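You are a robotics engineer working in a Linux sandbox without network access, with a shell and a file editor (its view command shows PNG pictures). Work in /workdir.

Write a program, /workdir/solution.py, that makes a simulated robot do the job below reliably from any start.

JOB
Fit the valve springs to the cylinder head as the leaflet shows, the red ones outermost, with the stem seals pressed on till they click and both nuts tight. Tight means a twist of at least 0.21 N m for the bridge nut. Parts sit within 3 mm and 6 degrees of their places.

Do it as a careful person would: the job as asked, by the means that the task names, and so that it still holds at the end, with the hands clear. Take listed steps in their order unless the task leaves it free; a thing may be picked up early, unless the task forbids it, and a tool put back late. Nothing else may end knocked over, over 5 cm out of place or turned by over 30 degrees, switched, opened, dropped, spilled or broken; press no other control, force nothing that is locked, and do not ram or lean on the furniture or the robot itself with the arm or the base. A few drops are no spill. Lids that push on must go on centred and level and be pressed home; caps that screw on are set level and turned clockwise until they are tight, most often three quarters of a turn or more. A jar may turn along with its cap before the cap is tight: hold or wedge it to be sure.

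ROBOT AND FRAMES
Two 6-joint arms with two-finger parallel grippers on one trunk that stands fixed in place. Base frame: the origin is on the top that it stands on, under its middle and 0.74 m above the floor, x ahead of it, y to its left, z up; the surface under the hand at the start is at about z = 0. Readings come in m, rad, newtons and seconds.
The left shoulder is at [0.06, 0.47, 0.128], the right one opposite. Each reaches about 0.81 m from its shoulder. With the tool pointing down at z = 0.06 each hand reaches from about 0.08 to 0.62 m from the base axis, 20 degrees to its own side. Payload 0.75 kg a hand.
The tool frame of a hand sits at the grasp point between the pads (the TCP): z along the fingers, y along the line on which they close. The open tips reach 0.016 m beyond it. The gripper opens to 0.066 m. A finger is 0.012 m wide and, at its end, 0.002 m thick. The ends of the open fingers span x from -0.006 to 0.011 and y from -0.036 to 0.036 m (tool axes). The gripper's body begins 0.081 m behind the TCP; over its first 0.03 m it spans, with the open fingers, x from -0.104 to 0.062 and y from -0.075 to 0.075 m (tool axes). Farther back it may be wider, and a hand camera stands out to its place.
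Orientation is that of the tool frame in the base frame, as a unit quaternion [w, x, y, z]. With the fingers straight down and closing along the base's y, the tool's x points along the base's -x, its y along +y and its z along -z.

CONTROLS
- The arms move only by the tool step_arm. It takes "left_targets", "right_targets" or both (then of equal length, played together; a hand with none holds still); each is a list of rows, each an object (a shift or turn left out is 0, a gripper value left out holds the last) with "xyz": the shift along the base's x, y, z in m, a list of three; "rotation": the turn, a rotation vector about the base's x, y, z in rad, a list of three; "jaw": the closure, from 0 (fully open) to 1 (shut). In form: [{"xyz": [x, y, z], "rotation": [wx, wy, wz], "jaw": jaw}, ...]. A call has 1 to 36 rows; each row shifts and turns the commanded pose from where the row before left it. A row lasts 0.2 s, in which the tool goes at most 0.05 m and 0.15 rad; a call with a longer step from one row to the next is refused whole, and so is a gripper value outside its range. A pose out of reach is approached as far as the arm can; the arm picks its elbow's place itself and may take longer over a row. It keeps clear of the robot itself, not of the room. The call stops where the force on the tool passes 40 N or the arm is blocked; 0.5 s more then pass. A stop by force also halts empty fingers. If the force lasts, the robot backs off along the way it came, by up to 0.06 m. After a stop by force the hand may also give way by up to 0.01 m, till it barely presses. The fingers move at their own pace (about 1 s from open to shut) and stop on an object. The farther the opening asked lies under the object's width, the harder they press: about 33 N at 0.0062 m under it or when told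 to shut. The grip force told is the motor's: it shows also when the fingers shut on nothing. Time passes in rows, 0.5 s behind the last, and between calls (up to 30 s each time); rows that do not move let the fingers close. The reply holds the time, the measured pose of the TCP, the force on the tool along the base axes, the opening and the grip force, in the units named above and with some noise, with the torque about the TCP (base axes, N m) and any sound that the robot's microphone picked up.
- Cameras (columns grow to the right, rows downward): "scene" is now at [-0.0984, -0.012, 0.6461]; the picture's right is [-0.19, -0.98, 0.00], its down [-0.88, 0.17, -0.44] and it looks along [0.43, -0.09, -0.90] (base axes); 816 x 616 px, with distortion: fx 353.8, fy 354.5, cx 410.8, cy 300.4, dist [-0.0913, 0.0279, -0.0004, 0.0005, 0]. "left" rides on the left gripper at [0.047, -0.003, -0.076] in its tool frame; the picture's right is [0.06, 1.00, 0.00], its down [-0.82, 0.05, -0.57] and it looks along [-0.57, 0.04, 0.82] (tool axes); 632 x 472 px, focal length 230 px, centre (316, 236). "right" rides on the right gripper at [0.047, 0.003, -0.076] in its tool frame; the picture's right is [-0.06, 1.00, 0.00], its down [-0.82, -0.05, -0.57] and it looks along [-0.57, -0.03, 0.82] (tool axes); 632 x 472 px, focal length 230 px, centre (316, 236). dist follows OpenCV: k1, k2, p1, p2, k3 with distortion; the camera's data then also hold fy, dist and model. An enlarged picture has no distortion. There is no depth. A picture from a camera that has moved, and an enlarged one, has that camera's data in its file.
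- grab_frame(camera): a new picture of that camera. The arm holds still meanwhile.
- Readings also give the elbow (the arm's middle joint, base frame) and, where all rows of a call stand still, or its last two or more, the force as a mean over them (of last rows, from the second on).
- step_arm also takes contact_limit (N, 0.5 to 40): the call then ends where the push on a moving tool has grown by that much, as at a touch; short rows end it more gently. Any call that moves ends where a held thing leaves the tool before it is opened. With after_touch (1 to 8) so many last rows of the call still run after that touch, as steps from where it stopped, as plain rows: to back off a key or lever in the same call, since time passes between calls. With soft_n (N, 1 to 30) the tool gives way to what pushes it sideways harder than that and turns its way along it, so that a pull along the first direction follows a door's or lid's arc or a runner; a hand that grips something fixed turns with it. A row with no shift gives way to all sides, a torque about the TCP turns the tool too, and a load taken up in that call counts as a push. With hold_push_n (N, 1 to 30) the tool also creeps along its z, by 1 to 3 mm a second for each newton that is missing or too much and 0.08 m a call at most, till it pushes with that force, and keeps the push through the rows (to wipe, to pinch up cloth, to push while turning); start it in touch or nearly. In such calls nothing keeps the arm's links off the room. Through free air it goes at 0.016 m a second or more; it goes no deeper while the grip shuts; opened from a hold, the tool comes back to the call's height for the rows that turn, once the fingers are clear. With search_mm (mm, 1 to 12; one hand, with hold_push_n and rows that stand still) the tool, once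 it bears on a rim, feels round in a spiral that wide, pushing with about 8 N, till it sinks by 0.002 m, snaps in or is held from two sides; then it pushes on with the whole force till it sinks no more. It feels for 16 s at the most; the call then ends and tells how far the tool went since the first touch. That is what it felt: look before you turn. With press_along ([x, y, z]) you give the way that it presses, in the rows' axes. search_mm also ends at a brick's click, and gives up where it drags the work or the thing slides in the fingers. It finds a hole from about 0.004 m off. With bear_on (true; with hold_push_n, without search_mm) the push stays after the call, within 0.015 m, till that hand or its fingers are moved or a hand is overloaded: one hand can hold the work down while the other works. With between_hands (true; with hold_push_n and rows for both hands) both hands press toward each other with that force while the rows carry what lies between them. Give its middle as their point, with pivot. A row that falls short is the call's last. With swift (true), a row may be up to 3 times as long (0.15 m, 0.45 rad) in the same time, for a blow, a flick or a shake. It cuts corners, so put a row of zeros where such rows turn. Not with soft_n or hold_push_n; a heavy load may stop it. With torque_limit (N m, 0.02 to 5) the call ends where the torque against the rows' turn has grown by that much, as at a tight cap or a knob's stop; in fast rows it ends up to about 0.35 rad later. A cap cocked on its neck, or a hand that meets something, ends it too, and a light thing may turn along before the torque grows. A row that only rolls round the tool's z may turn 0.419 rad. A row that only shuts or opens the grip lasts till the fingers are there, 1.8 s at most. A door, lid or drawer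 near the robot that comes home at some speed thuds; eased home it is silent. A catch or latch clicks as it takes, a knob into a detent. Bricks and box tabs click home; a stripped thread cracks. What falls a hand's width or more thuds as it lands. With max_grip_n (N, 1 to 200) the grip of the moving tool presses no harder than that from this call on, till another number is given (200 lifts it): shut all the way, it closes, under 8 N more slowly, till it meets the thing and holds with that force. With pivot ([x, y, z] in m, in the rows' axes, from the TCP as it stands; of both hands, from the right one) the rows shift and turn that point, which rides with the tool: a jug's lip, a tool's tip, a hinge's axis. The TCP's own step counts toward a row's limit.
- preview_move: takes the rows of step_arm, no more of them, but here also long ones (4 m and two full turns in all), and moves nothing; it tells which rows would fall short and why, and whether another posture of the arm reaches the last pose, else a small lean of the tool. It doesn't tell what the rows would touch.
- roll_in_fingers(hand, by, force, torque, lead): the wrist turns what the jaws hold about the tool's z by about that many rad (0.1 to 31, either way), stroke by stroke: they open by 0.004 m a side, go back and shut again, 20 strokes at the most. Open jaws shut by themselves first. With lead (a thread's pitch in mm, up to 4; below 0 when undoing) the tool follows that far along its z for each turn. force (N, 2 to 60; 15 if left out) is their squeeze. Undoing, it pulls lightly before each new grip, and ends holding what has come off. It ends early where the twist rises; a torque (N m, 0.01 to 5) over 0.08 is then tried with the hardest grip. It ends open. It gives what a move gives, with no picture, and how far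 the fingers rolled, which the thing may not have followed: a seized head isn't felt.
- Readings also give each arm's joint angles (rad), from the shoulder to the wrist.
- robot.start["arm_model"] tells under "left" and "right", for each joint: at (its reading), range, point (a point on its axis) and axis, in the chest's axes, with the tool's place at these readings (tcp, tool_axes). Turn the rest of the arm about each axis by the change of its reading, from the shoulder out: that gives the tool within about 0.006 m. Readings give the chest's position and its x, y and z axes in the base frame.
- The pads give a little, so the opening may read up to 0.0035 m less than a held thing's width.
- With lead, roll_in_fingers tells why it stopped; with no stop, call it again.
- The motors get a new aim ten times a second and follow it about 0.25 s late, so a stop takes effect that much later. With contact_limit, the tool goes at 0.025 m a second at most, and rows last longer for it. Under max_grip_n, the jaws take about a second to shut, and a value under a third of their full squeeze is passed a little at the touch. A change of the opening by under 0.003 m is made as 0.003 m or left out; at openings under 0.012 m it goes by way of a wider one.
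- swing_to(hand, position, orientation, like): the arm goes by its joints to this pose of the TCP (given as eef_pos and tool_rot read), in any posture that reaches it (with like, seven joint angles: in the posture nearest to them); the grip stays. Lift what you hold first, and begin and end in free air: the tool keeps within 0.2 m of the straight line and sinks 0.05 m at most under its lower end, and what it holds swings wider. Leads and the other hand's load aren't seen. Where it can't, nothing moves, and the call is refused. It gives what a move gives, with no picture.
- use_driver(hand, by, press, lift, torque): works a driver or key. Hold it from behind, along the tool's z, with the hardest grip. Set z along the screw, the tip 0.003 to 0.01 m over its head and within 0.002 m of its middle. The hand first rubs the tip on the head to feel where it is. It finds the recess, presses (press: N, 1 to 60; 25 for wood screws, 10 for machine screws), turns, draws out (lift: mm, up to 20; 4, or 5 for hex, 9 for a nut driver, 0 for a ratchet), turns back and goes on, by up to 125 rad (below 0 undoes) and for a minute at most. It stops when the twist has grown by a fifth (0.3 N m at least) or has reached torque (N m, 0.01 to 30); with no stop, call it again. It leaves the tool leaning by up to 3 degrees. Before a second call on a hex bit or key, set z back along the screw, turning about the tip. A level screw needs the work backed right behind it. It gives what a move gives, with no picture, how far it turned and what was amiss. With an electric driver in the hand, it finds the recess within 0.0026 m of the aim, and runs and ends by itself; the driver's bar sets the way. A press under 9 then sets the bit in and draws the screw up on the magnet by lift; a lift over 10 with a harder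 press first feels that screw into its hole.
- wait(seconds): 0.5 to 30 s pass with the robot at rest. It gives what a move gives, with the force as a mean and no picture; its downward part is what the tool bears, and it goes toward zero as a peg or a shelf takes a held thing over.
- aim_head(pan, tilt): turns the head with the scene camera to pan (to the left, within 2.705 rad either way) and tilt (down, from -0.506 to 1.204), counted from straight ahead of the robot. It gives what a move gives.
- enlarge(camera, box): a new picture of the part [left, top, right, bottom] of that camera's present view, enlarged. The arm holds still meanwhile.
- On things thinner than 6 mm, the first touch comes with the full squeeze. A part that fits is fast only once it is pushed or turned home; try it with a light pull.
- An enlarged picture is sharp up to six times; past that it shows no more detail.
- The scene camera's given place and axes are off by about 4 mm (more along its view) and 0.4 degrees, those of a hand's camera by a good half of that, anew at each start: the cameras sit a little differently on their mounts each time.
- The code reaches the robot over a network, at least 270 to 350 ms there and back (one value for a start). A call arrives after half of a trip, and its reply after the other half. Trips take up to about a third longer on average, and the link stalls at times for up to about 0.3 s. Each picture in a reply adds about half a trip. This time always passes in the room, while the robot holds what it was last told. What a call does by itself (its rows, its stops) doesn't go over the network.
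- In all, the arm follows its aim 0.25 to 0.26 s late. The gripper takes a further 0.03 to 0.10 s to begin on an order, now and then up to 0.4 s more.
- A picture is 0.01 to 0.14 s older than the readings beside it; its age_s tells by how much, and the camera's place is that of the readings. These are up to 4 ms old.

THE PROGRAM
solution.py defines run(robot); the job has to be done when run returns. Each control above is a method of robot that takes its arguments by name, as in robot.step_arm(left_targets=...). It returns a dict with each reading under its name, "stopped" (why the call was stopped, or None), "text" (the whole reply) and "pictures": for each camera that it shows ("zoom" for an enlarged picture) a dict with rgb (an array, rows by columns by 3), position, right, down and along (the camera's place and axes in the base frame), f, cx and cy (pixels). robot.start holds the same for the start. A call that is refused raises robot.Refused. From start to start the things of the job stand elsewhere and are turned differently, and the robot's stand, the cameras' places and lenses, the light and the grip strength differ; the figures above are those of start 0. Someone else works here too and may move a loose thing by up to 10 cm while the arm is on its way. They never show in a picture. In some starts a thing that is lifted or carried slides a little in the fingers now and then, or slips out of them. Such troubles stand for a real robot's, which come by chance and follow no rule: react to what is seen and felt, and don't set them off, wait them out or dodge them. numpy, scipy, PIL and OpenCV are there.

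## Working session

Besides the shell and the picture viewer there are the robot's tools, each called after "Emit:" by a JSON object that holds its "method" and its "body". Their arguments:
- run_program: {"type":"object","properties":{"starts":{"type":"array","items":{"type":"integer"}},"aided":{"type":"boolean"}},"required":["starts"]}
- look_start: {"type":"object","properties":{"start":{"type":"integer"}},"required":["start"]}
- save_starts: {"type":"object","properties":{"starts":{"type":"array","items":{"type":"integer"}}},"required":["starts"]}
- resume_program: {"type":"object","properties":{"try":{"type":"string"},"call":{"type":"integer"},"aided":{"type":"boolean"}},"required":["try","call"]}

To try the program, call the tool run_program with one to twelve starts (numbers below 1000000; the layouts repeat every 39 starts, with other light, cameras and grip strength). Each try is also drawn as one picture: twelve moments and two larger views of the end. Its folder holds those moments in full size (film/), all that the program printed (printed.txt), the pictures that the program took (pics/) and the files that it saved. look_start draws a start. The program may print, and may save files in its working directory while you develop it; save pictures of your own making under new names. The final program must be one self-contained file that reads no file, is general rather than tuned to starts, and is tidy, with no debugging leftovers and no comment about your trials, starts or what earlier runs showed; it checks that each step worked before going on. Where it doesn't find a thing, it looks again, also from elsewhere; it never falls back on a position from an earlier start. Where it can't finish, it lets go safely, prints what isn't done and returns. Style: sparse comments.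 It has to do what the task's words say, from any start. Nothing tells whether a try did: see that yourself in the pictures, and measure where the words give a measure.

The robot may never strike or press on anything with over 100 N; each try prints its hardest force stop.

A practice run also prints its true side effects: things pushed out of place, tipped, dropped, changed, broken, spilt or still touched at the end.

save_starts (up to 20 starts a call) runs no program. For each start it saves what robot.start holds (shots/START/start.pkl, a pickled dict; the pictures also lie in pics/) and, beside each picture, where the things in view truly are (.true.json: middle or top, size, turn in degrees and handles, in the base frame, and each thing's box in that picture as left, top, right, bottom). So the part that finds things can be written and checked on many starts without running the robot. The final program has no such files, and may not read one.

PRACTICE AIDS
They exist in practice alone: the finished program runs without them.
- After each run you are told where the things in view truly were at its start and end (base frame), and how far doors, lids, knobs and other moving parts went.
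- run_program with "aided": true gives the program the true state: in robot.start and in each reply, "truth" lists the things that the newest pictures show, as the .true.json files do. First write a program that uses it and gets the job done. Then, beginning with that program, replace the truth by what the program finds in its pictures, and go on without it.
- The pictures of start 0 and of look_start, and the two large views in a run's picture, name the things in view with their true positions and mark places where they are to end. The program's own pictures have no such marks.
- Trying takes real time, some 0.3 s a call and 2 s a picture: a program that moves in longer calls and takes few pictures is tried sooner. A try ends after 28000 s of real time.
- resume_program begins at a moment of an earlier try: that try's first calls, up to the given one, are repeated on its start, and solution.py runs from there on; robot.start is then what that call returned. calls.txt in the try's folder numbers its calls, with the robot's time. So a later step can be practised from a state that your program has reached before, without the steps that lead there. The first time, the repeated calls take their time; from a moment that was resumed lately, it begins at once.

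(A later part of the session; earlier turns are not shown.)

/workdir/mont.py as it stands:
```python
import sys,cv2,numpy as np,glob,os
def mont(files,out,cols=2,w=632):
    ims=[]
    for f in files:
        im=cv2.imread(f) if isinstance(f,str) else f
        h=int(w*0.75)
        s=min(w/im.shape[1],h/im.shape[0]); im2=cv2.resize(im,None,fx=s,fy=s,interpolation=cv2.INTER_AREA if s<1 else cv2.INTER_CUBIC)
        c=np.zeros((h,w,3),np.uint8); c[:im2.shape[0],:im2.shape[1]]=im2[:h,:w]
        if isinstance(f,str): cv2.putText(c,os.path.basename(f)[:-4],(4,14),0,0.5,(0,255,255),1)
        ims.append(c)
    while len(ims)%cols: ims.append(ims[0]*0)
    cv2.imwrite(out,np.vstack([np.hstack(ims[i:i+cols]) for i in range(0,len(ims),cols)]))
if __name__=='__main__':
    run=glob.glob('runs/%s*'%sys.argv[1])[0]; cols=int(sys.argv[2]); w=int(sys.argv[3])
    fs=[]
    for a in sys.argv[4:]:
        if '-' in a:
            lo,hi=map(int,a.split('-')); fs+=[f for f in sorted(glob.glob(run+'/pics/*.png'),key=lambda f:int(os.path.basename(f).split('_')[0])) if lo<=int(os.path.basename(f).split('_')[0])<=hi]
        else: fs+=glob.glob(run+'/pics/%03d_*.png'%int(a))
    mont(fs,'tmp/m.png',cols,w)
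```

Emit:
{"method": "run_program", "body": {"starts": [215,217,218,219,221,222,223,227]}}

```text
start 215: the program ran to its end; ended at 1657 s after 887 calls; force stops 0; side effects: none; picture: runs/038_start215/film.png
truly, at the start (base frame, m): red valve spring middle [0.329, 0.273, 0.034], turned -98.0 degrees; spring retainer middle [0.309, -0.338, 0.019], turned -25.0 degrees; blue valve spring middle [0.224, 0.257, 0.034], turned 115.0 degrees; spring retainer middle [0.238, -0.255, 0.005], turned 36.0 degrees; blue valve spring middle [0.301, 0.215, 0.034], turned -91.0 degrees; spring retainer middle [0.245, -0.391, 0.008], turned 28.0 degrees; red valve spring middle [0.321, 0.17, 0.034], turned 53.0 degrees; spring bridge middle [0.421, -0.47, 0.017], turned 101.0 degrees; stem seal middle [0.316, 0.121, 0.007], turned 52.0 degrees; stem seal middle [0.256, 0.375, 0.007], turned -152.0 degrees; stem seal middle [0.251, 0.141, 0.021], turned 130.0 degrees; stem seal middle [0.266, 0.226, 0.021], turned 1.0 degrees; bridge nut middle [0.242, -0.472, 0.01], turned -99.0 degrees; bridge nut middle [0.404, -0.258, 0.022], turned 119.0 degrees; twin head middle [0.275, -0.05, 0.071], turned -90.0 degrees; valve spring leaflet middle [0.555, -0.048, 0.133], turned -95.0 degrees
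truly, at the end (base frame, m): red valve spring middle [0.275, 0.025, 0.092], turned -137.0 degrees; spring retainer middle [0.274, -0.025, 0.112], turned 4.0 degrees; blue valve spring middle [0.275, -0.025, 0.092], turned 94.0 degrees; spring retainer middle [0.275, 0.026, 0.112], turned 91.0 degrees; blue valve spring middle [0.275, -0.075, 0.092], turned -109.0 degrees; spring retainer middle [0.274, -0.126, 0.112], turned 36.0 degrees; red valve spring middle [0.275, -0.126, 0.092], turned 30.0 degrees; spring retainer middle [0.275, -0.075, 0.112], turned 84.0 degrees; spring bridge middle [0.275, -0.051, 0.122], turned -90.0 degrees; bridge nut middle [0.275, 0.063, 0.134], turned 64.0 degrees; bridge nut middle [0.275, -0.163, 0.134], turned 33.0 degrees; retainer board middle [0.335, -0.378, 0.011], turned -90.0 degrees; spring board middle [0.272, 0.242, 0.01], turned -91.0 degrees
All parts are fitted and both nuts are tight.

start 217: the program ran to its end; ended at 1418 s after 775 calls; force stops 0; side effects: none; picture: runs/038_start217/film.png
truly, at the start (base frame, m): red valve spring middle [0.341, 0.283, 0.034], turned -6.0 degrees; spring retainer middle [0.275, -0.233, 0.008], turned -15.0 degrees; blue valve spring middle [0.364, 0.171, 0.034], turned 27.0 degrees; spring retainer middle [0.477, -0.44, 0.005], turned 110.0 degrees; blue valve spring middle [0.278, 0.305, 0.034], turned -76.0 degrees; spring retainer middle [0.368, -0.496, 0.019], turned 132.0 degrees; red valve spring middle [0.312, 0.154, 0.034], turned 0.0 degrees; spring retainer middle [0.368, -0.331, 0.019], turned 37.0 degrees; spring bridge middle [0.42, -0.365, 0.019], turned -90.0 degrees; stem seal middle [0.276, 0.342, 0.021], turned -21.0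 degrees; stem seal middle [0.388, 0.303, 0.021], turned 129.0 degrees; stem seal middle [0.393, 0.342, 0.007], turned -114.0 degrees; stem seal middle [0.331, 0.204, 0.021], turned -110.0 degrees; bridge nut middle [0.295, -0.296, 0.022], turned -149.0 degrees; bridge nut middle [0.281, -0.51, 0.011], turned -35.0 degrees; twin head middle [0.325, -0.05, 0.071], turned -90.0 degrees
truly, at the end (base frame, m): red valve spring middle [0.325, 0.025, 0.092], turned -42.0 degrees; blue valve spring middle [0.324, -0.025, 0.092], turned 13.0 degrees; spring retainer middle [0.325, -0.125, 0.112], turned 167.0 degrees; blue valve spring middle [0.325, -0.076, 0.092], turned -82.0 degrees; spring retainer middle [0.325, 0.025, 0.112], turned 179.0 degrees; red valve spring middle [0.324, -0.125, 0.092], turned -48.0 degrees; spring bridge middle [0.325, -0.05, 0.122], turned -90.0 degrees; stem seal middle [0.325, -0.075, 0.085], turned 12.0 degrees; stem seal middle [0.325, -0.125, 0.085], turned -167.0 degrees; bridge nut middle [0.325, -0.163, 0.134], turned 159.0 degrees; bridge nut middle [0.325, 0.063, 0.135], turned 141.0 degrees; retainer board middle [0.365, -0.365, 0.011], turned -90.0 degrees; spring board middle [0.341, 0.253, 0.01], turned -78.0 degrees
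All parts are fitted and both nuts are tight.

start 218: the program ran to its end; ended at 1590 s after 848 calls; force stops 0; side effects: none; picture: runs/038_start218/film.png
truly, at the start (base frame, m): red valve spring middle [0.345, 0.27, 0.034], turned 108.0 degrees; spring retainer middle [0.316, -0.233, 0.019], turned -117.0 degrees; blue valve spring middle [0.282, 0.406, 0.034], turned 134.0 degrees; spring retainer middle [0.285, -0.131, 0.019], turned 91.0 degrees; blue valve spring middle [0.314, 0.323, 0.034], turned -88.0 degrees; spring retainer middle [0.251, -0.182, 0.019], turned -48.0 degrees; red valve spring middle [0.294, 0.259, 0.034], turned 31.0 degrees; spring retainer middle [0.42, -0.257, 0.005], turned 58.0 degrees; spring bridge middle [0.37, -0.265, 0.019], turned -90.0 degrees; stem seal middle [0.201, 0.343, 0.007], turned -26.0 degrees; stem seal middle [0.363, 0.431, 0.007], turned 14.0 degrees; stem seal middle [0.267, 0.476, 0.007], turned 71.0 degrees; stem seal middle [0.258, 0.306, 0.021], turned 18.0 degrees; bridge nut middle [0.241, -0.372, 0.022], turned 53.0 degrees; bridge nut middle [0.306, -0.327, 0.022], turned 109.0 degrees; retainer board middle [0.315, -0.265, 0.011], turned -90.0 degrees
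truly, at the end (base frame, m): red valve spring middle [0.275, -0.024, 0.092], turned 65.0 degrees; spring retainer middle [0.276, 0.025, 0.112], turned -74.0 degrees; blue valve spring middle [0.275, 0.026, 0.092], turned 88.0 degrees; spring retainer middle [0.276, 0.126, 0.112], turned 120.0 degrees; blue valve spring middle [0.275, 0.075, 0.092], turned -116.0 degrees; spring retainer middle [0.275, 0.076, 0.112], turned -46.0 degrees; red valve spring middle [0.275, 0.126, 0.092], turned 1.0 degrees; spring retainer middle [0.276, -0.024, 0.112], turned 85.0 degrees; spring bridge middle [0.275, 0.05, 0.122], turned -90.0 degrees; bridge nut middle [0.275, 0.163, 0.134], turned -161.0 degrees; bridge nut middle [0.275, -0.063, 0.134], turned 88.0 degrees; spring board middle [0.283, 0.348, 0.01], turned -88.0 degrees; retainer board middle [0.315, -0.265, 0.011], turned -90.0 degrees
All parts are fitted and both nuts are tight.

start 219: the program ran to its end; ended at 1359 s after 702 calls; force stops 0; side effects: none; picture: runs/038_start219/film.png
truly, at the start (base frame, m): red valve spring middle [0.149, 0.243, 0.013], turned -100.0 degrees; spring retainer middle [0.166, -0.224, 0.005], turned 131.0 degrees; blue valve spring middle [0.313, 0.301, 0.034], turned 169.0 degrees; spring retainer middle [0.173, -0.28, 0.008], turned 31.0 degrees; blue valve spring middle [0.315, 0.136, 0.013], turned 74.0 degrees; spring retainer middle [0.268, -0.345, 0.019], turned -45.0 degrees; red valve spring middle [0.317, 0.227, 0.02], turned 52.0 degrees; spring retainer middle [0.381, -0.243, 0.005], turned 83.0 degrees; spring bridge middle [0.317, -0.343, 0.019], turned -90.0 degrees; stem seal middle [0.23, 0.203, 0.021], turned 1.0 degrees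; stem seal middle [0.296, 0.346, 0.007], turned -172.0 degrees; stem seal middle [0.252, 0.258, 0.021], turned -22.0 degrees; stem seal middle [0.231, 0.153, 0.021], turned 174.0 degrees; bridge nut middle [0.374, -0.484, 0.008], turned 96.0 degrees; bridge nut middle [0.194, -0.351, 0.022], turned 120.0 degrees; twin head middle [0.225, -0.05, 0.071], turned -90.0 degrees
truly, at the end (base frame, m): red valve spring middle [0.225, 0.025, 0.092], turned -28.0 degrees; spring retainer middle [0.224, 0.026, 0.112], turned -170.0 degrees; blue valve spring middle [0.225, -0.075, 0.092], turned 118.0 degrees; spring retainer middle [0.225, -0.124, 0.112], turned 83.0 degrees; blue valve spring middle [0.225, -0.025, 0.092], turned -177.0 degrees; spring retainer middle [0.225, -0.024, 0.112], turned -3.0 degrees; red valve spring middle [0.225, -0.125, 0.092], turned -8.0 degrees; spring retainer middle [0.225, -0.075, 0.112], turned 95.0 degrees; spring bridge middle [0.225, -0.05, 0.122], turned -90.0 degrees; bridge nut middle [0.225, -0.163, 0.134], turned 122.0 degrees; bridge nut middle [0.225, 0.063, 0.134], turned 50.0 degrees; retainer board middle [0.262, -0.342, 0.011], turned -90.0 degrees; spring board middle [0.243, 0.241, 0.01], turned -103.0 degrees
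All parts are fitted and both nuts are tight.

start 221: the program ran to its end; ended at 1478 s after 766 calls; force stops 0; side effects: none; picture: runs/038_start221/film.png
truly, at the start (base frame, m): red valve spring middle [0.27, 0.369, 0.013], turned 4.0 degrees; spring retainer middle [0.251, -0.223, 0.019], turned 107.0 degrees; blue valve spring middle [0.322, 0.316, 0.034], turned -88.0 degrees; spring retainer middle [0.267, -0.484, 0.019], turned 4.0 degrees; blue valve spring middle [0.202, 0.12, 0.013], turned 109.0 degrees; spring retainer middle [0.196, -0.512, 0.005], turned -8.0 degrees; red valve spring middle [0.304, 0.136, 0.034], turned -98.0 degrees; spring retainer middle [0.317, -0.341, 0.019], turned 29.0 degrees; spring bridge middle [0.397, -0.389, 0.017], turned 82.0 degrees; stem seal middle [0.41, 0.179, 0.007], turned -24.0 degrees; stem seal middle [0.237, 0.241, 0.021], turned 9.0 degrees; stem seal middle [0.345, 0.122, 0.007], turned 123.0 degrees; stem seal middle [0.226, 0.183, 0.007], turned -141.0 degrees; bridge nut middle [0.217, -0.436, 0.011], turned -82.0 degrees; bridge nut middle [0.219, -0.285, 0.008], turned 106.0 degrees; twin head middle [0.275, -0.05, 0.071], turned -90.0 degrees
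truly, at the end (base frame, m): red valve spring middle [0.274, 0.025, 0.092], turned -15.0 degrees; spring retainer middle [0.274, 0.024, 0.112], turned 153.0 degrees; blue valve spring middle [0.274, -0.075, 0.092], turned -119.0 degrees; spring retainer middle [0.275, -0.125, 0.112], turned 63.0 degrees; blue valve spring middle [0.274, -0.026, 0.092], turned 134.0 degrees; spring retainer middle [0.274, -0.026, 0.112], turned 118.0 degrees; red valve spring middle [0.275, -0.125, 0.092], turned -74.0 degrees; spring retainer middle [0.275, -0.075, 0.112], turned 60.0 degrees; spring bridge middle [0.275, -0.05, 0.122], turned 90.0 degrees; bridge nut middle [0.275, 0.063, 0.134], turned -147.0 degrees; bridge nut middle [0.275, -0.163, 0.134], turned 96.0 degrees; retainer board middle [0.313, -0.352, 0.011], turned -93.0 degrees; spring board middle [0.295, 0.237, 0.01], turned -88.0 degrees
All parts are fitted and both nuts are tight.

start 222: the program ran to its end; ended at 1426 s after 761 calls; force stops 0; side effects: none; picture: runs/038_start222/film.png
truly, at the start (base frame, m): red valve spring middle [0.283, 0.383, 0.034], turned -105.0 degrees; spring retainer middle [0.362, -0.39, 0.019], turned -91.0 degrees; blue valve spring middle [0.355, 0.17, 0.013], turned -171.0 degrees; spring retainer middle [0.269, -0.299, 0.008], turned 162.0 degrees; blue valve spring middle [0.246, 0.219, 0.013], turned -92.0 degrees; spring retainer middle [0.344, -0.44, 0.019], turned -138.0 degrees; red valve spring middle [0.3, 0.271, 0.034], turned -25.0 degrees; spring retainer middle [0.341, -0.243, 0.019], turned 141.0 degrees; spring bridge middle [0.469, -0.27, 0.005], turned 91.0 degrees; stem seal middle [0.409, 0.407, 0.007], turned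 -45.0 degrees; stem seal middle [0.376, 0.233, 0.021], turned -123.0 degrees; stem seal middle [0.407, 0.278, 0.007], turned 117.0 degrees; stem seal middle [0.25, 0.329, 0.007], turned 78.0 degrees; bridge nut middle [0.408, -0.255, 0.022], turned 45.0 degrees; bridge nut middle [0.28, -0.458, 0.011], turned -5.0 degrees; retainer board middle [0.358, -0.311, 0.011], turned -92.0 degrees
truly, at the end (base frame, m): red valve spring middle [0.325, -0.075, 0.092], turned 164.0 degrees; spring retainer middle [0.326, -0.025, 0.112], turned -47.0 degrees; blue valve spring middle [0.325, 0.025, 0.092], turned 29.0 degrees; spring retainer middle [0.325, -0.074, 0.112], turned -107.0 degrees; blue valve spring middle [0.326, -0.025, 0.092], turned 133.0 degrees; spring retainer middle [0.326, 0.076, 0.112], turned -123.0 degrees; red valve spring middle [0.325, 0.076, 0.092], turned -34.0 degrees; spring retainer middle [0.325, 0.025, 0.112], turned 157.0 degrees; spring bridge middle [0.325, 0.001, 0.122], turned 90.0 degrees; stem seal middle [0.325, -0.075, 0.085], turned 67.0 degrees; bridge nut middle [0.325, 0.113, 0.134], turned 72.0 degrees; bridge nut middle [0.325, -0.113, 0.134], turned 86.0 degrees; spring board middle [0.337, 0.299, 0.01], turned -92.0 degrees; retainer board middle [0.358, -0.311, 0.011], turned -92.0 degrees
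All parts are fitted and both nuts are tight.

start 223: the program ran to its end; ended at 1515 s after 826 calls; force stops 0; side effects: none; picture: runs/038_start223/film.png
truly, at the start (base frame, m): red valve spring middle [0.297, 0.238, 0.034], turned -110.0 degrees; spring retainer middle [0.214, -0.298, 0.019], turned -139.0 degrees; blue valve spring middle [0.23, 0.213, 0.034], turned -66.0 degrees; spring retainer middle [0.363, -0.486, 0.008], turned -150.0 degrees; blue valve spring middle [0.334, 0.306, 0.013], turned 79.0 degrees; spring retainer middle [0.308, -0.234, 0.008], turned -9.0 degrees; red valve spring middle [0.236, 0.273, 0.034], turned 38.0 degrees; spring retainer middle [0.242, -0.445, 0.019], turned 122.0 degrees; spring bridge middle [0.353, -0.344, 0.016], turned 11.0 degrees; stem seal middle [0.313, 0.153, 0.007], turned -99.0 degrees; stem seal middle [0.205, 0.336, 0.021], turned -154.0 degrees; stem seal middle [0.263, 0.106, 0.007], turned 51.0 degrees; stem seal middle [0.166, 0.307, 0.007], turned 21.0 degrees; bridge nut middle [0.33, -0.433, 0.022], turned -103.0 degrees; bridge nut middle [0.297, -0.289, 0.022], turned -6.0 degrees; twin head middle [0.225, -0.05, 0.071], turned -90.0 degrees
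truly, at the end (base frame, m): red valve spring middle [0.225, -0.125, 0.092], turned -173.0 degrees; spring retainer middle [0.225, 0.026, 0.112], turned -105.0 degrees; blue valve spring middle [0.225, -0.075, 0.092], turned -83.0 degrees; spring retainer middle [0.226, -0.124, 0.112], turned -58.0 degrees; blue valve spring middle [0.225, -0.024, 0.092], turned -99.0 degrees; spring retainer middle [0.226, -0.074, 0.112], turned 38.0 degrees; red valve spring middle [0.225, 0.025, 0.092], turned 13.0 degrees; spring retainer middle [0.225, -0.024, 0.112], turned 177.0 degrees; spring bridge middle [0.225, -0.05, 0.122], turned 90.0 degrees; bridge nut middle [0.225, 0.063, 0.134], turned -116.0 degrees; bridge nut middle [0.225, -0.163, 0.134], turned -56.0 degrees; retainer board middle [0.247, -0.375, 0.011], turned -78.0 degrees; spring board middle [0.238, 0.242, 0.01], turned -89.0 degrees
All parts are fitted and both nuts are tight.

start 227: the program ran to its end; ended at 1605 s after 885 calls; force stops 0; side effects: none; picture: runs/038_start227/film.png
truly, at the start (base frame, m): red valve spring middle [0.237, 0.334, 0.013], turned 97.0 degrees; spring retainer middle [0.358, -0.331, 0.019], turned -54.0 degrees; blue valve spring middle [0.428, 0.25, 0.013], turned -92.0 degrees; spring retainer middle [0.327, -0.4, 0.019], turned -16.0 degrees; blue valve spring middle [0.339, 0.325, 0.034], turned 21.0 degrees; spring retainer middle [0.297, -0.304, 0.008], turned -106.0 degrees; red valve spring middle [0.413, 0.367, 0.02], turned -81.0 degrees; spring retainer middle [0.359, -0.136, 0.019], turned -157.0 degrees; spring bridge middle [0.457, -0.185, 0.016], turned -84.0 degrees; stem seal middle [0.266, 0.441, 0.007], turned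 173.0 degrees; stem seal middle [0.387, 0.488, 0.007], turned -17.0 degrees; stem seal middle [0.315, 0.378, 0.021], turned 152.0 degrees; stem seal middle [0.305, 0.441, 0.021], turned -65.0 degrees; bridge nut middle [0.276, -0.196, 0.01], turned 0.0 degrees; bridge nut middle [0.399, -0.37, 0.022], turned -81.0 degrees; retainer board middle [0.384, -0.266, 0.011], turned -81.0 degrees
truly, at the end (base frame, m): red valve spring middle [0.325, 0.126, 0.092], turned 162.0 degrees; blue valve spring middle [0.325, 0.075, 0.092], turned 25.0 degrees; blue valve spring middle [0.325, 0.026, 0.092], turned -14.0 degrees; spring retainer middle [0.325, -0.024, 0.112], turned -18.0 degrees; red valve spring middle [0.325, -0.025, 0.092], turned -125.0 degrees; spring retainer middle [0.326, 0.126, 0.112], turned 132.0 degrees; spring bridge middle [0.325, 0.05, 0.122], turned -90.0 degrees; bridge nut middle [0.325, -0.063, 0.134], turned -39.0 degrees; bridge nut middle [0.325, 0.163, 0.134], turned -124.0 degrees; spring board middle [0.34, 0.34, 0.01], turned -90.0 degrees; retainer board middle [0.383, -0.266, 0.011], turned -81.0 degrees
All parts are fitted and both nuts are tight.
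```

View /workdir/runs/038_start227/film.png

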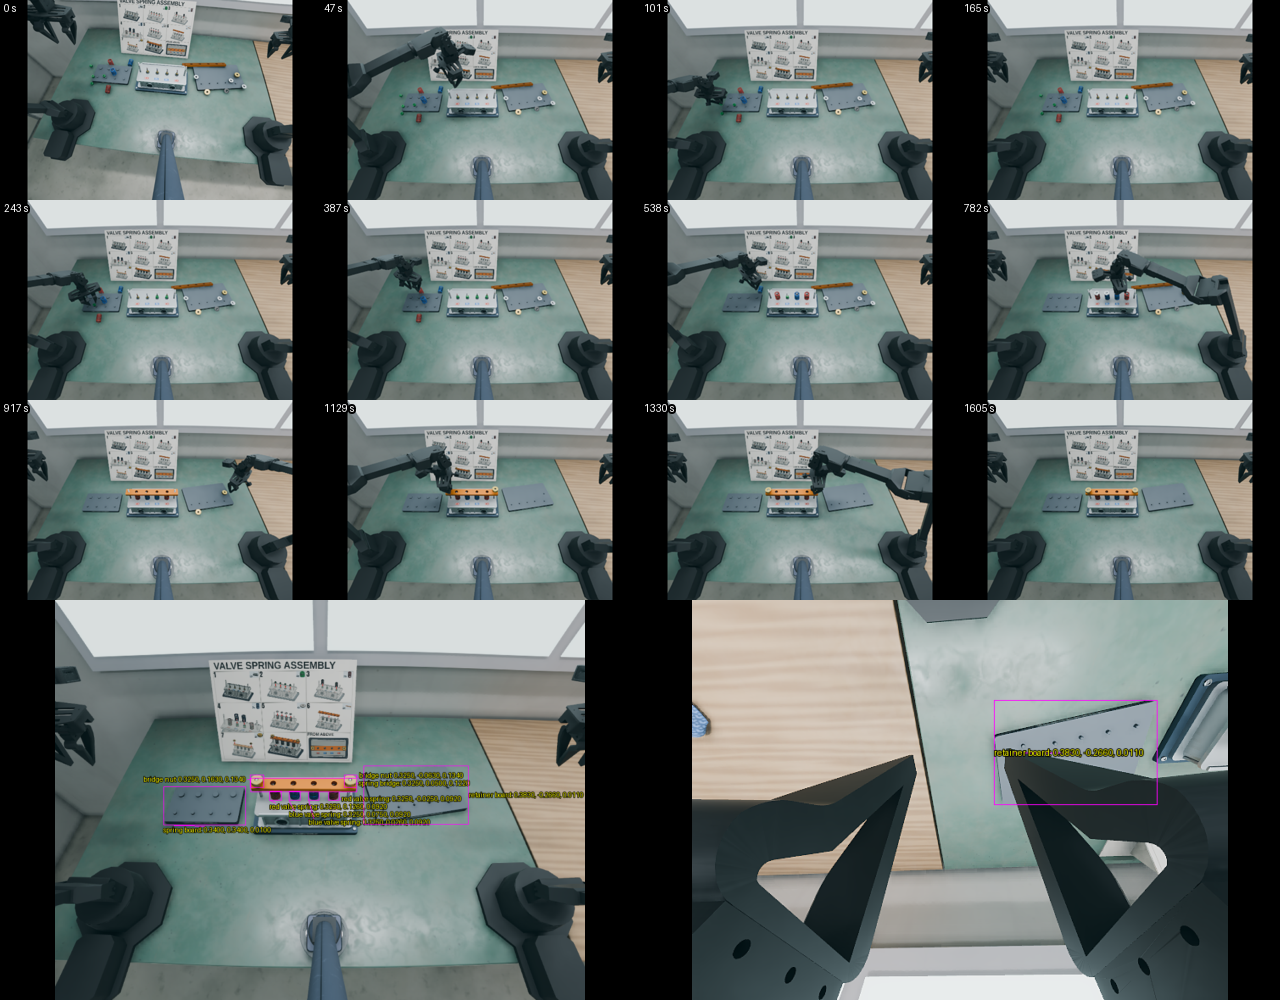

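```bash
cd /workdir && ls runs/038_start227 runs/038_start227/film && cat runs/038_start227/printed.txt | head -20 && head -30 runs/038_start227/calls.txt && tail -30 runs/038_start227/calls.txt
```

```text
runs/038_start227:
calls.txt
film
film.png
pics
printed.txt
solution.py

runs/038_start227/film:
00_0s.png
01_47s.png
02_101s.png
03_165s.png
04_243s.png
05_387s.png
06_538s.png
07_782s.png
08_917s.png
09_1129s.png
10_1330s.png
11_1605s.png
All parts are fitted and both nuts are tight.
1 1.7 s step_arm
2 4.2 s step_arm
3 5.6 s aim_head
4 6.0 s grab_frame
5 6.5 s enlarge
6 7.0 s enlarge
7 7.5 s enlarge
8 8.0 s enlarge
9 8.6 s enlarge
10 9.1 s enlarge
11 9.7 s enlarge
12 10.1 s enlarge
13 10.7 s enlarge
14 11.3 s enlarge
15 11.8 s enlarge
16 12.3 s enlarge
17 21.7 s step_arm
18 23.1 s step_arm
19 23.4 s enlarge
20 24.0 s grab_frame
21 26.9 s step_arm
22 27.2 s grab_frame
23 31.6 s step_arm
24 32.0 s grab_frame
25 35.8 s step_arm
26 36.1 s grab_frame
27 39.0 s step_arm
28 39.3 s grab_frame
29 43.4 s step_arm
30 47.5 s step_arm
856 1559.6 s step_arm
857 1562.7 s step_arm
858 1564.0 s step_arm
859 1565.6 s step_arm
860 1565.9 s grab_frame
861 1566.5 s enlarge
862 1568.1 s step_arm
863 1569.3 s step_arm
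864 1570.7 s step_arm
865 1572.0 s step_arm
866 1575.3 s step_arm
867 1576.5 s step_arm
868 1578.1 s step_arm
869 1578.5 s grab_frame
870 1579.0 s enlarge
871 1580.6 s step_arm
872 1581.8 s step_arm
873 1583.1 s step_arm
874 1584.5 s step_arm
875 1588.0 s step_arm
876 1589.2 s step_arm
877 1590.9 s step_arm
878 1591.2 s grab_frame
879 1591.8 s enlarge
880 1593.4 s step_arm
881 1594.9 s step_arm
882 1596.2 s step_arm
883 1597.5 s step_arm
884 1599.9 s step_arm
885 1604.6 s step_arm
```

```bash
cd /workdir && ls runs/038_start227/pics | grep png | head -50; ls runs/038_start227/pics | grep -c png; sed -n '/^def run/,$p' solution.py; grep -n "^def \|^class \|    def " solution.py | sed -n 1,200p
```

```text
000_left.png
000_right.png
000_scene.png
005_scene.png
006_zoom.png
007_zoom.png
008_zoom.png
009_zoom.png
010_zoom.png
011_zoom.png
012_zoom.png
013_zoom.png
014_zoom.png
015_zoom.png
017_zoom.png
018_zoom.png
022_zoom.png
023_right.png
026_right.png
028_right.png
031_right.png
034_right.png
039_zoom.png
040_left.png
043_left.png
045_left.png
048_left.png
050_left.png
054_left.png
055_zoom.png
059_zoom.png
066_zoom.png
070_left.png
071_zoom.png
073_left.png
074_zoom.png
083_left.png
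084_zoom.png
087_left.png
088_zoom.png
094_right.png
104_right.png
105_zoom.png
110_left.png
111_zoom.png
115_zoom.png
121_zoom.png
124_left.png
125_zoom.png
127_left.png
314
def run(robot):
    job = Job(robot)
    try:
        job.work()
    except Stuck as stuck:
        print(f"Stopped: {stuck}.")
    job.retire()
    undone = ", ".join(job.undone())
    print(f"Not done: {undone}." if undone else "All parts are fitted and both nuts are tight.")
21:def norm(v):
25:def unit(v):
29:def turn(vector):
33:def turn_vector(rot):
37:def about(axis, angles):
41:def frame(rot=np.eye(3), pos=(0, 0, 0)):
47:def inv(pose):
51:def carry(pose, points):
57:def shifted(pose, by):
61:def heading(pose):
65:def angle(a, b):
69:def shortest_turn(a, b):
76:def axis_frame(axis, pos):
80:def twist(goal, pose):
85:def twisted(pose, by):
89:def circle(count):
94:def spread(shift, rotation):
106:class Shot:
109:    def __init__(self, rgb, f, centre, pose):
114:    def of(cls, picture):
120:    def eye(self):
123:    def pixels(self, points):
127:    def ray(self, pixel):
130:    def at_height(self, pixel, z):
134:    def box(self, points):
142:    def hide(self, points, margin=0):
149:    def copy(self, masks=True):
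154:    def covered(self, points, margin=0):
159:    def redrawn(self, rot, f, centre, size):
161:        def lens(f, c):
171:    def scaled(self, pixel_size):
176:    def facing(self, point, pixel_size, half):
182:    def slopes(self):
192:    def ridges(self):
197:    def tint(self, name, pale=False):
208:    def blot(self, name, gap, pale=False):
214:    def sample(self, layer, pixels):
219:def distinct(points, tangents, eye, gap):
229:class Wire:
233:    def __init__(self, lines, gap):
241:    def edges(self, eye):
245:class Lathe:
248:    def __init__(self, outline, tint=None, gap=1.5 * MM, foot=0):
259:    def cells(self, outline):
262:    def holds(self, points):
266:    def shown(self, points, tangents, eye):
272:    def seen_from(self, eye):
286:    def edges(self, eye):
294:class Coil(Lathe):
299:    def __init__(self, tint):
305:    def helix(self, z):
309:    def holds(self, points):
315:    def edges(self, eye):
325:class Block:
328:    def __init__(self, half, holes=(), tint=None, gap=4 * MM):
337:    def edges(self, eye):
345:class Group:
349:    def __init__(self, pieces):
352:    def edges(self, eye):
357:def drawn(shot, shape, pose):
366:def doubled(normals):
370:def rim(pixels):
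379:def trace(shot, pixels, normals, reach):
397:def pulled(shot, pose, points, normals, offset, trust, scale, prior, expected):
412:def fit(shot, shape, pose, reaches, prior=spread(0.03, 0.6), expected=None):
422:class Patch:
425:    def __init__(self, shot, mask):
434:    def at(self, pixels):
439:    def fit_outline(self, shape, pose):
454:    def fit_wire(self, coil, pose, scales):
475:def agreement(shot, shape, pose, reach=1.5):
483:def nearby(eye, pose, tilts, depths):
489:def sweep(shot, shape, poses, span, blur=1.0, level=False, colour=1.5):
500:    def summed(layer, pixels, weights):
524:def explained(shot, shape, pose, hull):
535:def filled(shot, shape, pose):
544:class Solid:
547:    def __init__(self, half, pose, loose=False):
550:    def at(self, pose):
553:    def gap(self, points):
560:    def may_hide(self, part, eye):
567:    def corners(self):
573:def standing(half, x=0, y=0, z=0):
577:def gap_to(solids, points):
581:class Behind:
584:    def __init__(self, shape, solid):
587:    def edges(self, eye):
593:class Fixture:
596:    def __init__(self, name, shape, rough, solids, height=0.0):
600:def board(name, half, top, pegs):
608:def cylinder_head():
625:def leaflet():
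644:def directions(count):
650:class Round:
659:    def __init__(self, name, count, outline, tint, band, entry, seat, slack, rests):
670:    def guesses(self, ray):
673:    def variants(self, view, close, pose):
679:    def alike(self, a, b):
683:class Spring(Round):
686:    def __init__(self, tint):
692:    def variants(self, view, close, pose):
705:class Bar:
715:    def guesses(self, ray):
718:    def variants(self, view, close, pose):
725:    def alike(self, a, b):
744:class Part:
745:    def __init__(self, kind, pose, merit=0.0):
749:    def middle(self):
753:    def solid(self):
757:    def hull(self):
767:def forward(side, joints):
775:def backward(side, pose):
786:class Chart:
789:    def __init__(self):
799:    def __getitem__(self, key):
802:    def place(self, fixture):
806:    def enter(self, fixture, pose):
813:    def solids(self):
817:    def learn(self, fixture, camera, seen, information):
822:        def miss(state):
835:    def loosen(self, side, fixture):
850:def from_above(shots, pixel_size):
864:def locate(view, fixture, around, span):
877:def judged(view, close, kind, pose):
882:def close_up(shot, kind, point):
888:def recognise(shot, kind, poses, span, solids, tries):
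893:    def refined(pose, vary=True):
902:    def same(a, b):
905:    def rank(part):
921:def rested(part, solids, shifts, doubt):
930:def spot(view, kind):
942:def lying_about(view, coarse, kind, solids, count):
967:class Trouble(Exception):
971:class Stuck(Exception):
981:def finger(back, across, out, half_width):
988:def fingers(width, backs=(0, 3, 7, 12, 18, 25, 34, 44, 56, 70, 85)):
994:def finger_edges(width):
1008:def clearance(solids, poses, points):
1021:def body_clearance(solids, poses):
1031:def eased(count):
1035:class Arm:
1038:    def __init__(self, robot, side, chart):
1046:    def read(self, reply):
1054:    def pose(self):
1058:    def load(self):
1061:    def lag(self, joints, sides):
1066:    def strain(self, poses):
1073:    def rows(self, path):
1083:    def step(self, rows, **options):
1092:    def play(self, path, trust=1.0, **options):
1102:    def timed(self, path, pace):
1110:    def line(self, goal, pace=0.012):
1115:    def go(self, path, trust=1.0, **options):
1120:    def slide(self, goal, pace=0.012, **options):
1123:    def drawn_in(self, poses):
1132:    def room(self, solids, poses, width=None):
1137:    def travel(self, goal, solids):
1156:    def settle(self, goal, points, within, height, tries, **options):
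1168:    def jaws(self, width, **options):
1171:    def push(self, force, seconds):
1179:    def upright(self, point, roll):
1183:    def roll(self, to, sink, pace, **options):
1188:    def sides(self, way):
1193:    def rise(self, height, pace=0.012):
1199:    def look(self, points=None):
1212:    def past_fingers(self, shot):
1220:    def blind(self, poses, points):
1226:    def find_fingers(self):
1248:def reaches(arm, point):
1252:def held_at(rot, point, across, back):
1257:def centred(kind, held):
1264:def padded(points):
1272:def grips(kind):
1296:def likenesses(kind):
1302:def trouble(arm, tools, width, solids, rise=0.015, lead=0.0):
1307:    def body_room(poses):
1329:def best_turns(arm, parts, held, widths, solids, **way):
1342:def fitting(arm, kind, held, widths, seat, solids):
1347:def resting(kind, tilt, yaws, spot):
1355:def squared(part):
1366:def choose_grip(arm, part, seat, solids, reluctance):
1388:def opened(tool, width, solids):
1397:def free_spots(kind, arms, solids):
1410:def rest_at(arm, heir, spot, tilt, solids):
1429:def choose_rest(arm, takers, solids):
1447:def viewpoints(arm, part, solids):
1462:def hidden(part, eyes, solids):
1475:def around(point, radius):
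1479:def with_guesses(shot, part):
1483:class Bench:
1486:    def __init__(self, robot):
1491:    def seat(self, kind, y):
1494:    def parts(self):
1497:    def solids(self, *but):
1500:    def nearest_arm(self, point):
1503:    def park(self, arm):
1508:    def travel(self, arm, goal):
1516:    def overlook(self, arm, point, height, aside=0.0):
1526:    def overview(self, pan=0.0):
1548:    def scene_pose(self):
```

```bash
cd /workdir && for d in runs/037_* runs/038_*; do echo $d $(awk '{print $4}' $d/calls.txt | sort | uniq -c | tr '\n' ' '); done; cat tmp/mont.py
```

```text
runs/037_start205 1 aim_head 169 enlarge 127 grab_frame 543 step_arm
runs/037_start206 1 aim_head 151 enlarge 121 grab_frame 478 step_arm
runs/037_start209 4 aim_head 200 enlarge 129 grab_frame 558 step_arm
runs/037_start211 3 aim_head 182 enlarge 124 grab_frame 538 step_arm
runs/037_start213 4 aim_head 203 enlarge 137 grab_frame 533 step_arm
runs/037_start214 1 aim_head 151 enlarge 116 grab_frame 473 step_arm
runs/037_start230 2 aim_head 180 enlarge 132 grab_frame 548 step_arm
runs/037_start235 1 aim_head 151 enlarge 120 grab_frame 495 step_arm
runs/038_start215 2 aim_head 176 enlarge 130 grab_frame 579 step_arm
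runs/038_start217 1 aim_head 152 enlarge 123 grab_frame 499 step_arm
runs/038_start218 2 aim_head 175 enlarge 126 grab_frame 545 step_arm
runs/038_start219 1 aim_head 143 enlarge 114 grab_frame 444 step_arm
runs/038_start221 1 aim_head 150 enlarge 121 grab_frame 494 step_arm
runs/038_start222 1 aim_head 150 enlarge 118 grab_frame 492 step_arm
runs/038_start223 2 aim_head 176 enlarge 130 grab_frame 518 step_arm
runs/038_start227 1 aim_head 170 enlarge 141 grab_frame 573 step_arm
import sys,cv2,numpy as np
d=sys.argv[1]; cols=int(sys.argv[2]); w=int(sys.argv[3])
ims=[cv2.imread(f'runs/{d}/pics/{n}.png') for n in sys.argv[4:]]
h=w*3//4
ims=[cv2.putText(cv2.resize(i,(w,h)),n,(4,16),0,0.5,(0,255,255),1) for i,n in zip(ims,sys.argv[4:])]
while len(ims)%cols: ims.append(np.zeros_like(ims[0]))
cv2.imwrite('tmp/m.png',np.vstack([np.hstack(ims[i:i+cols]) for i in range(0,len(ims),cols)]))
```

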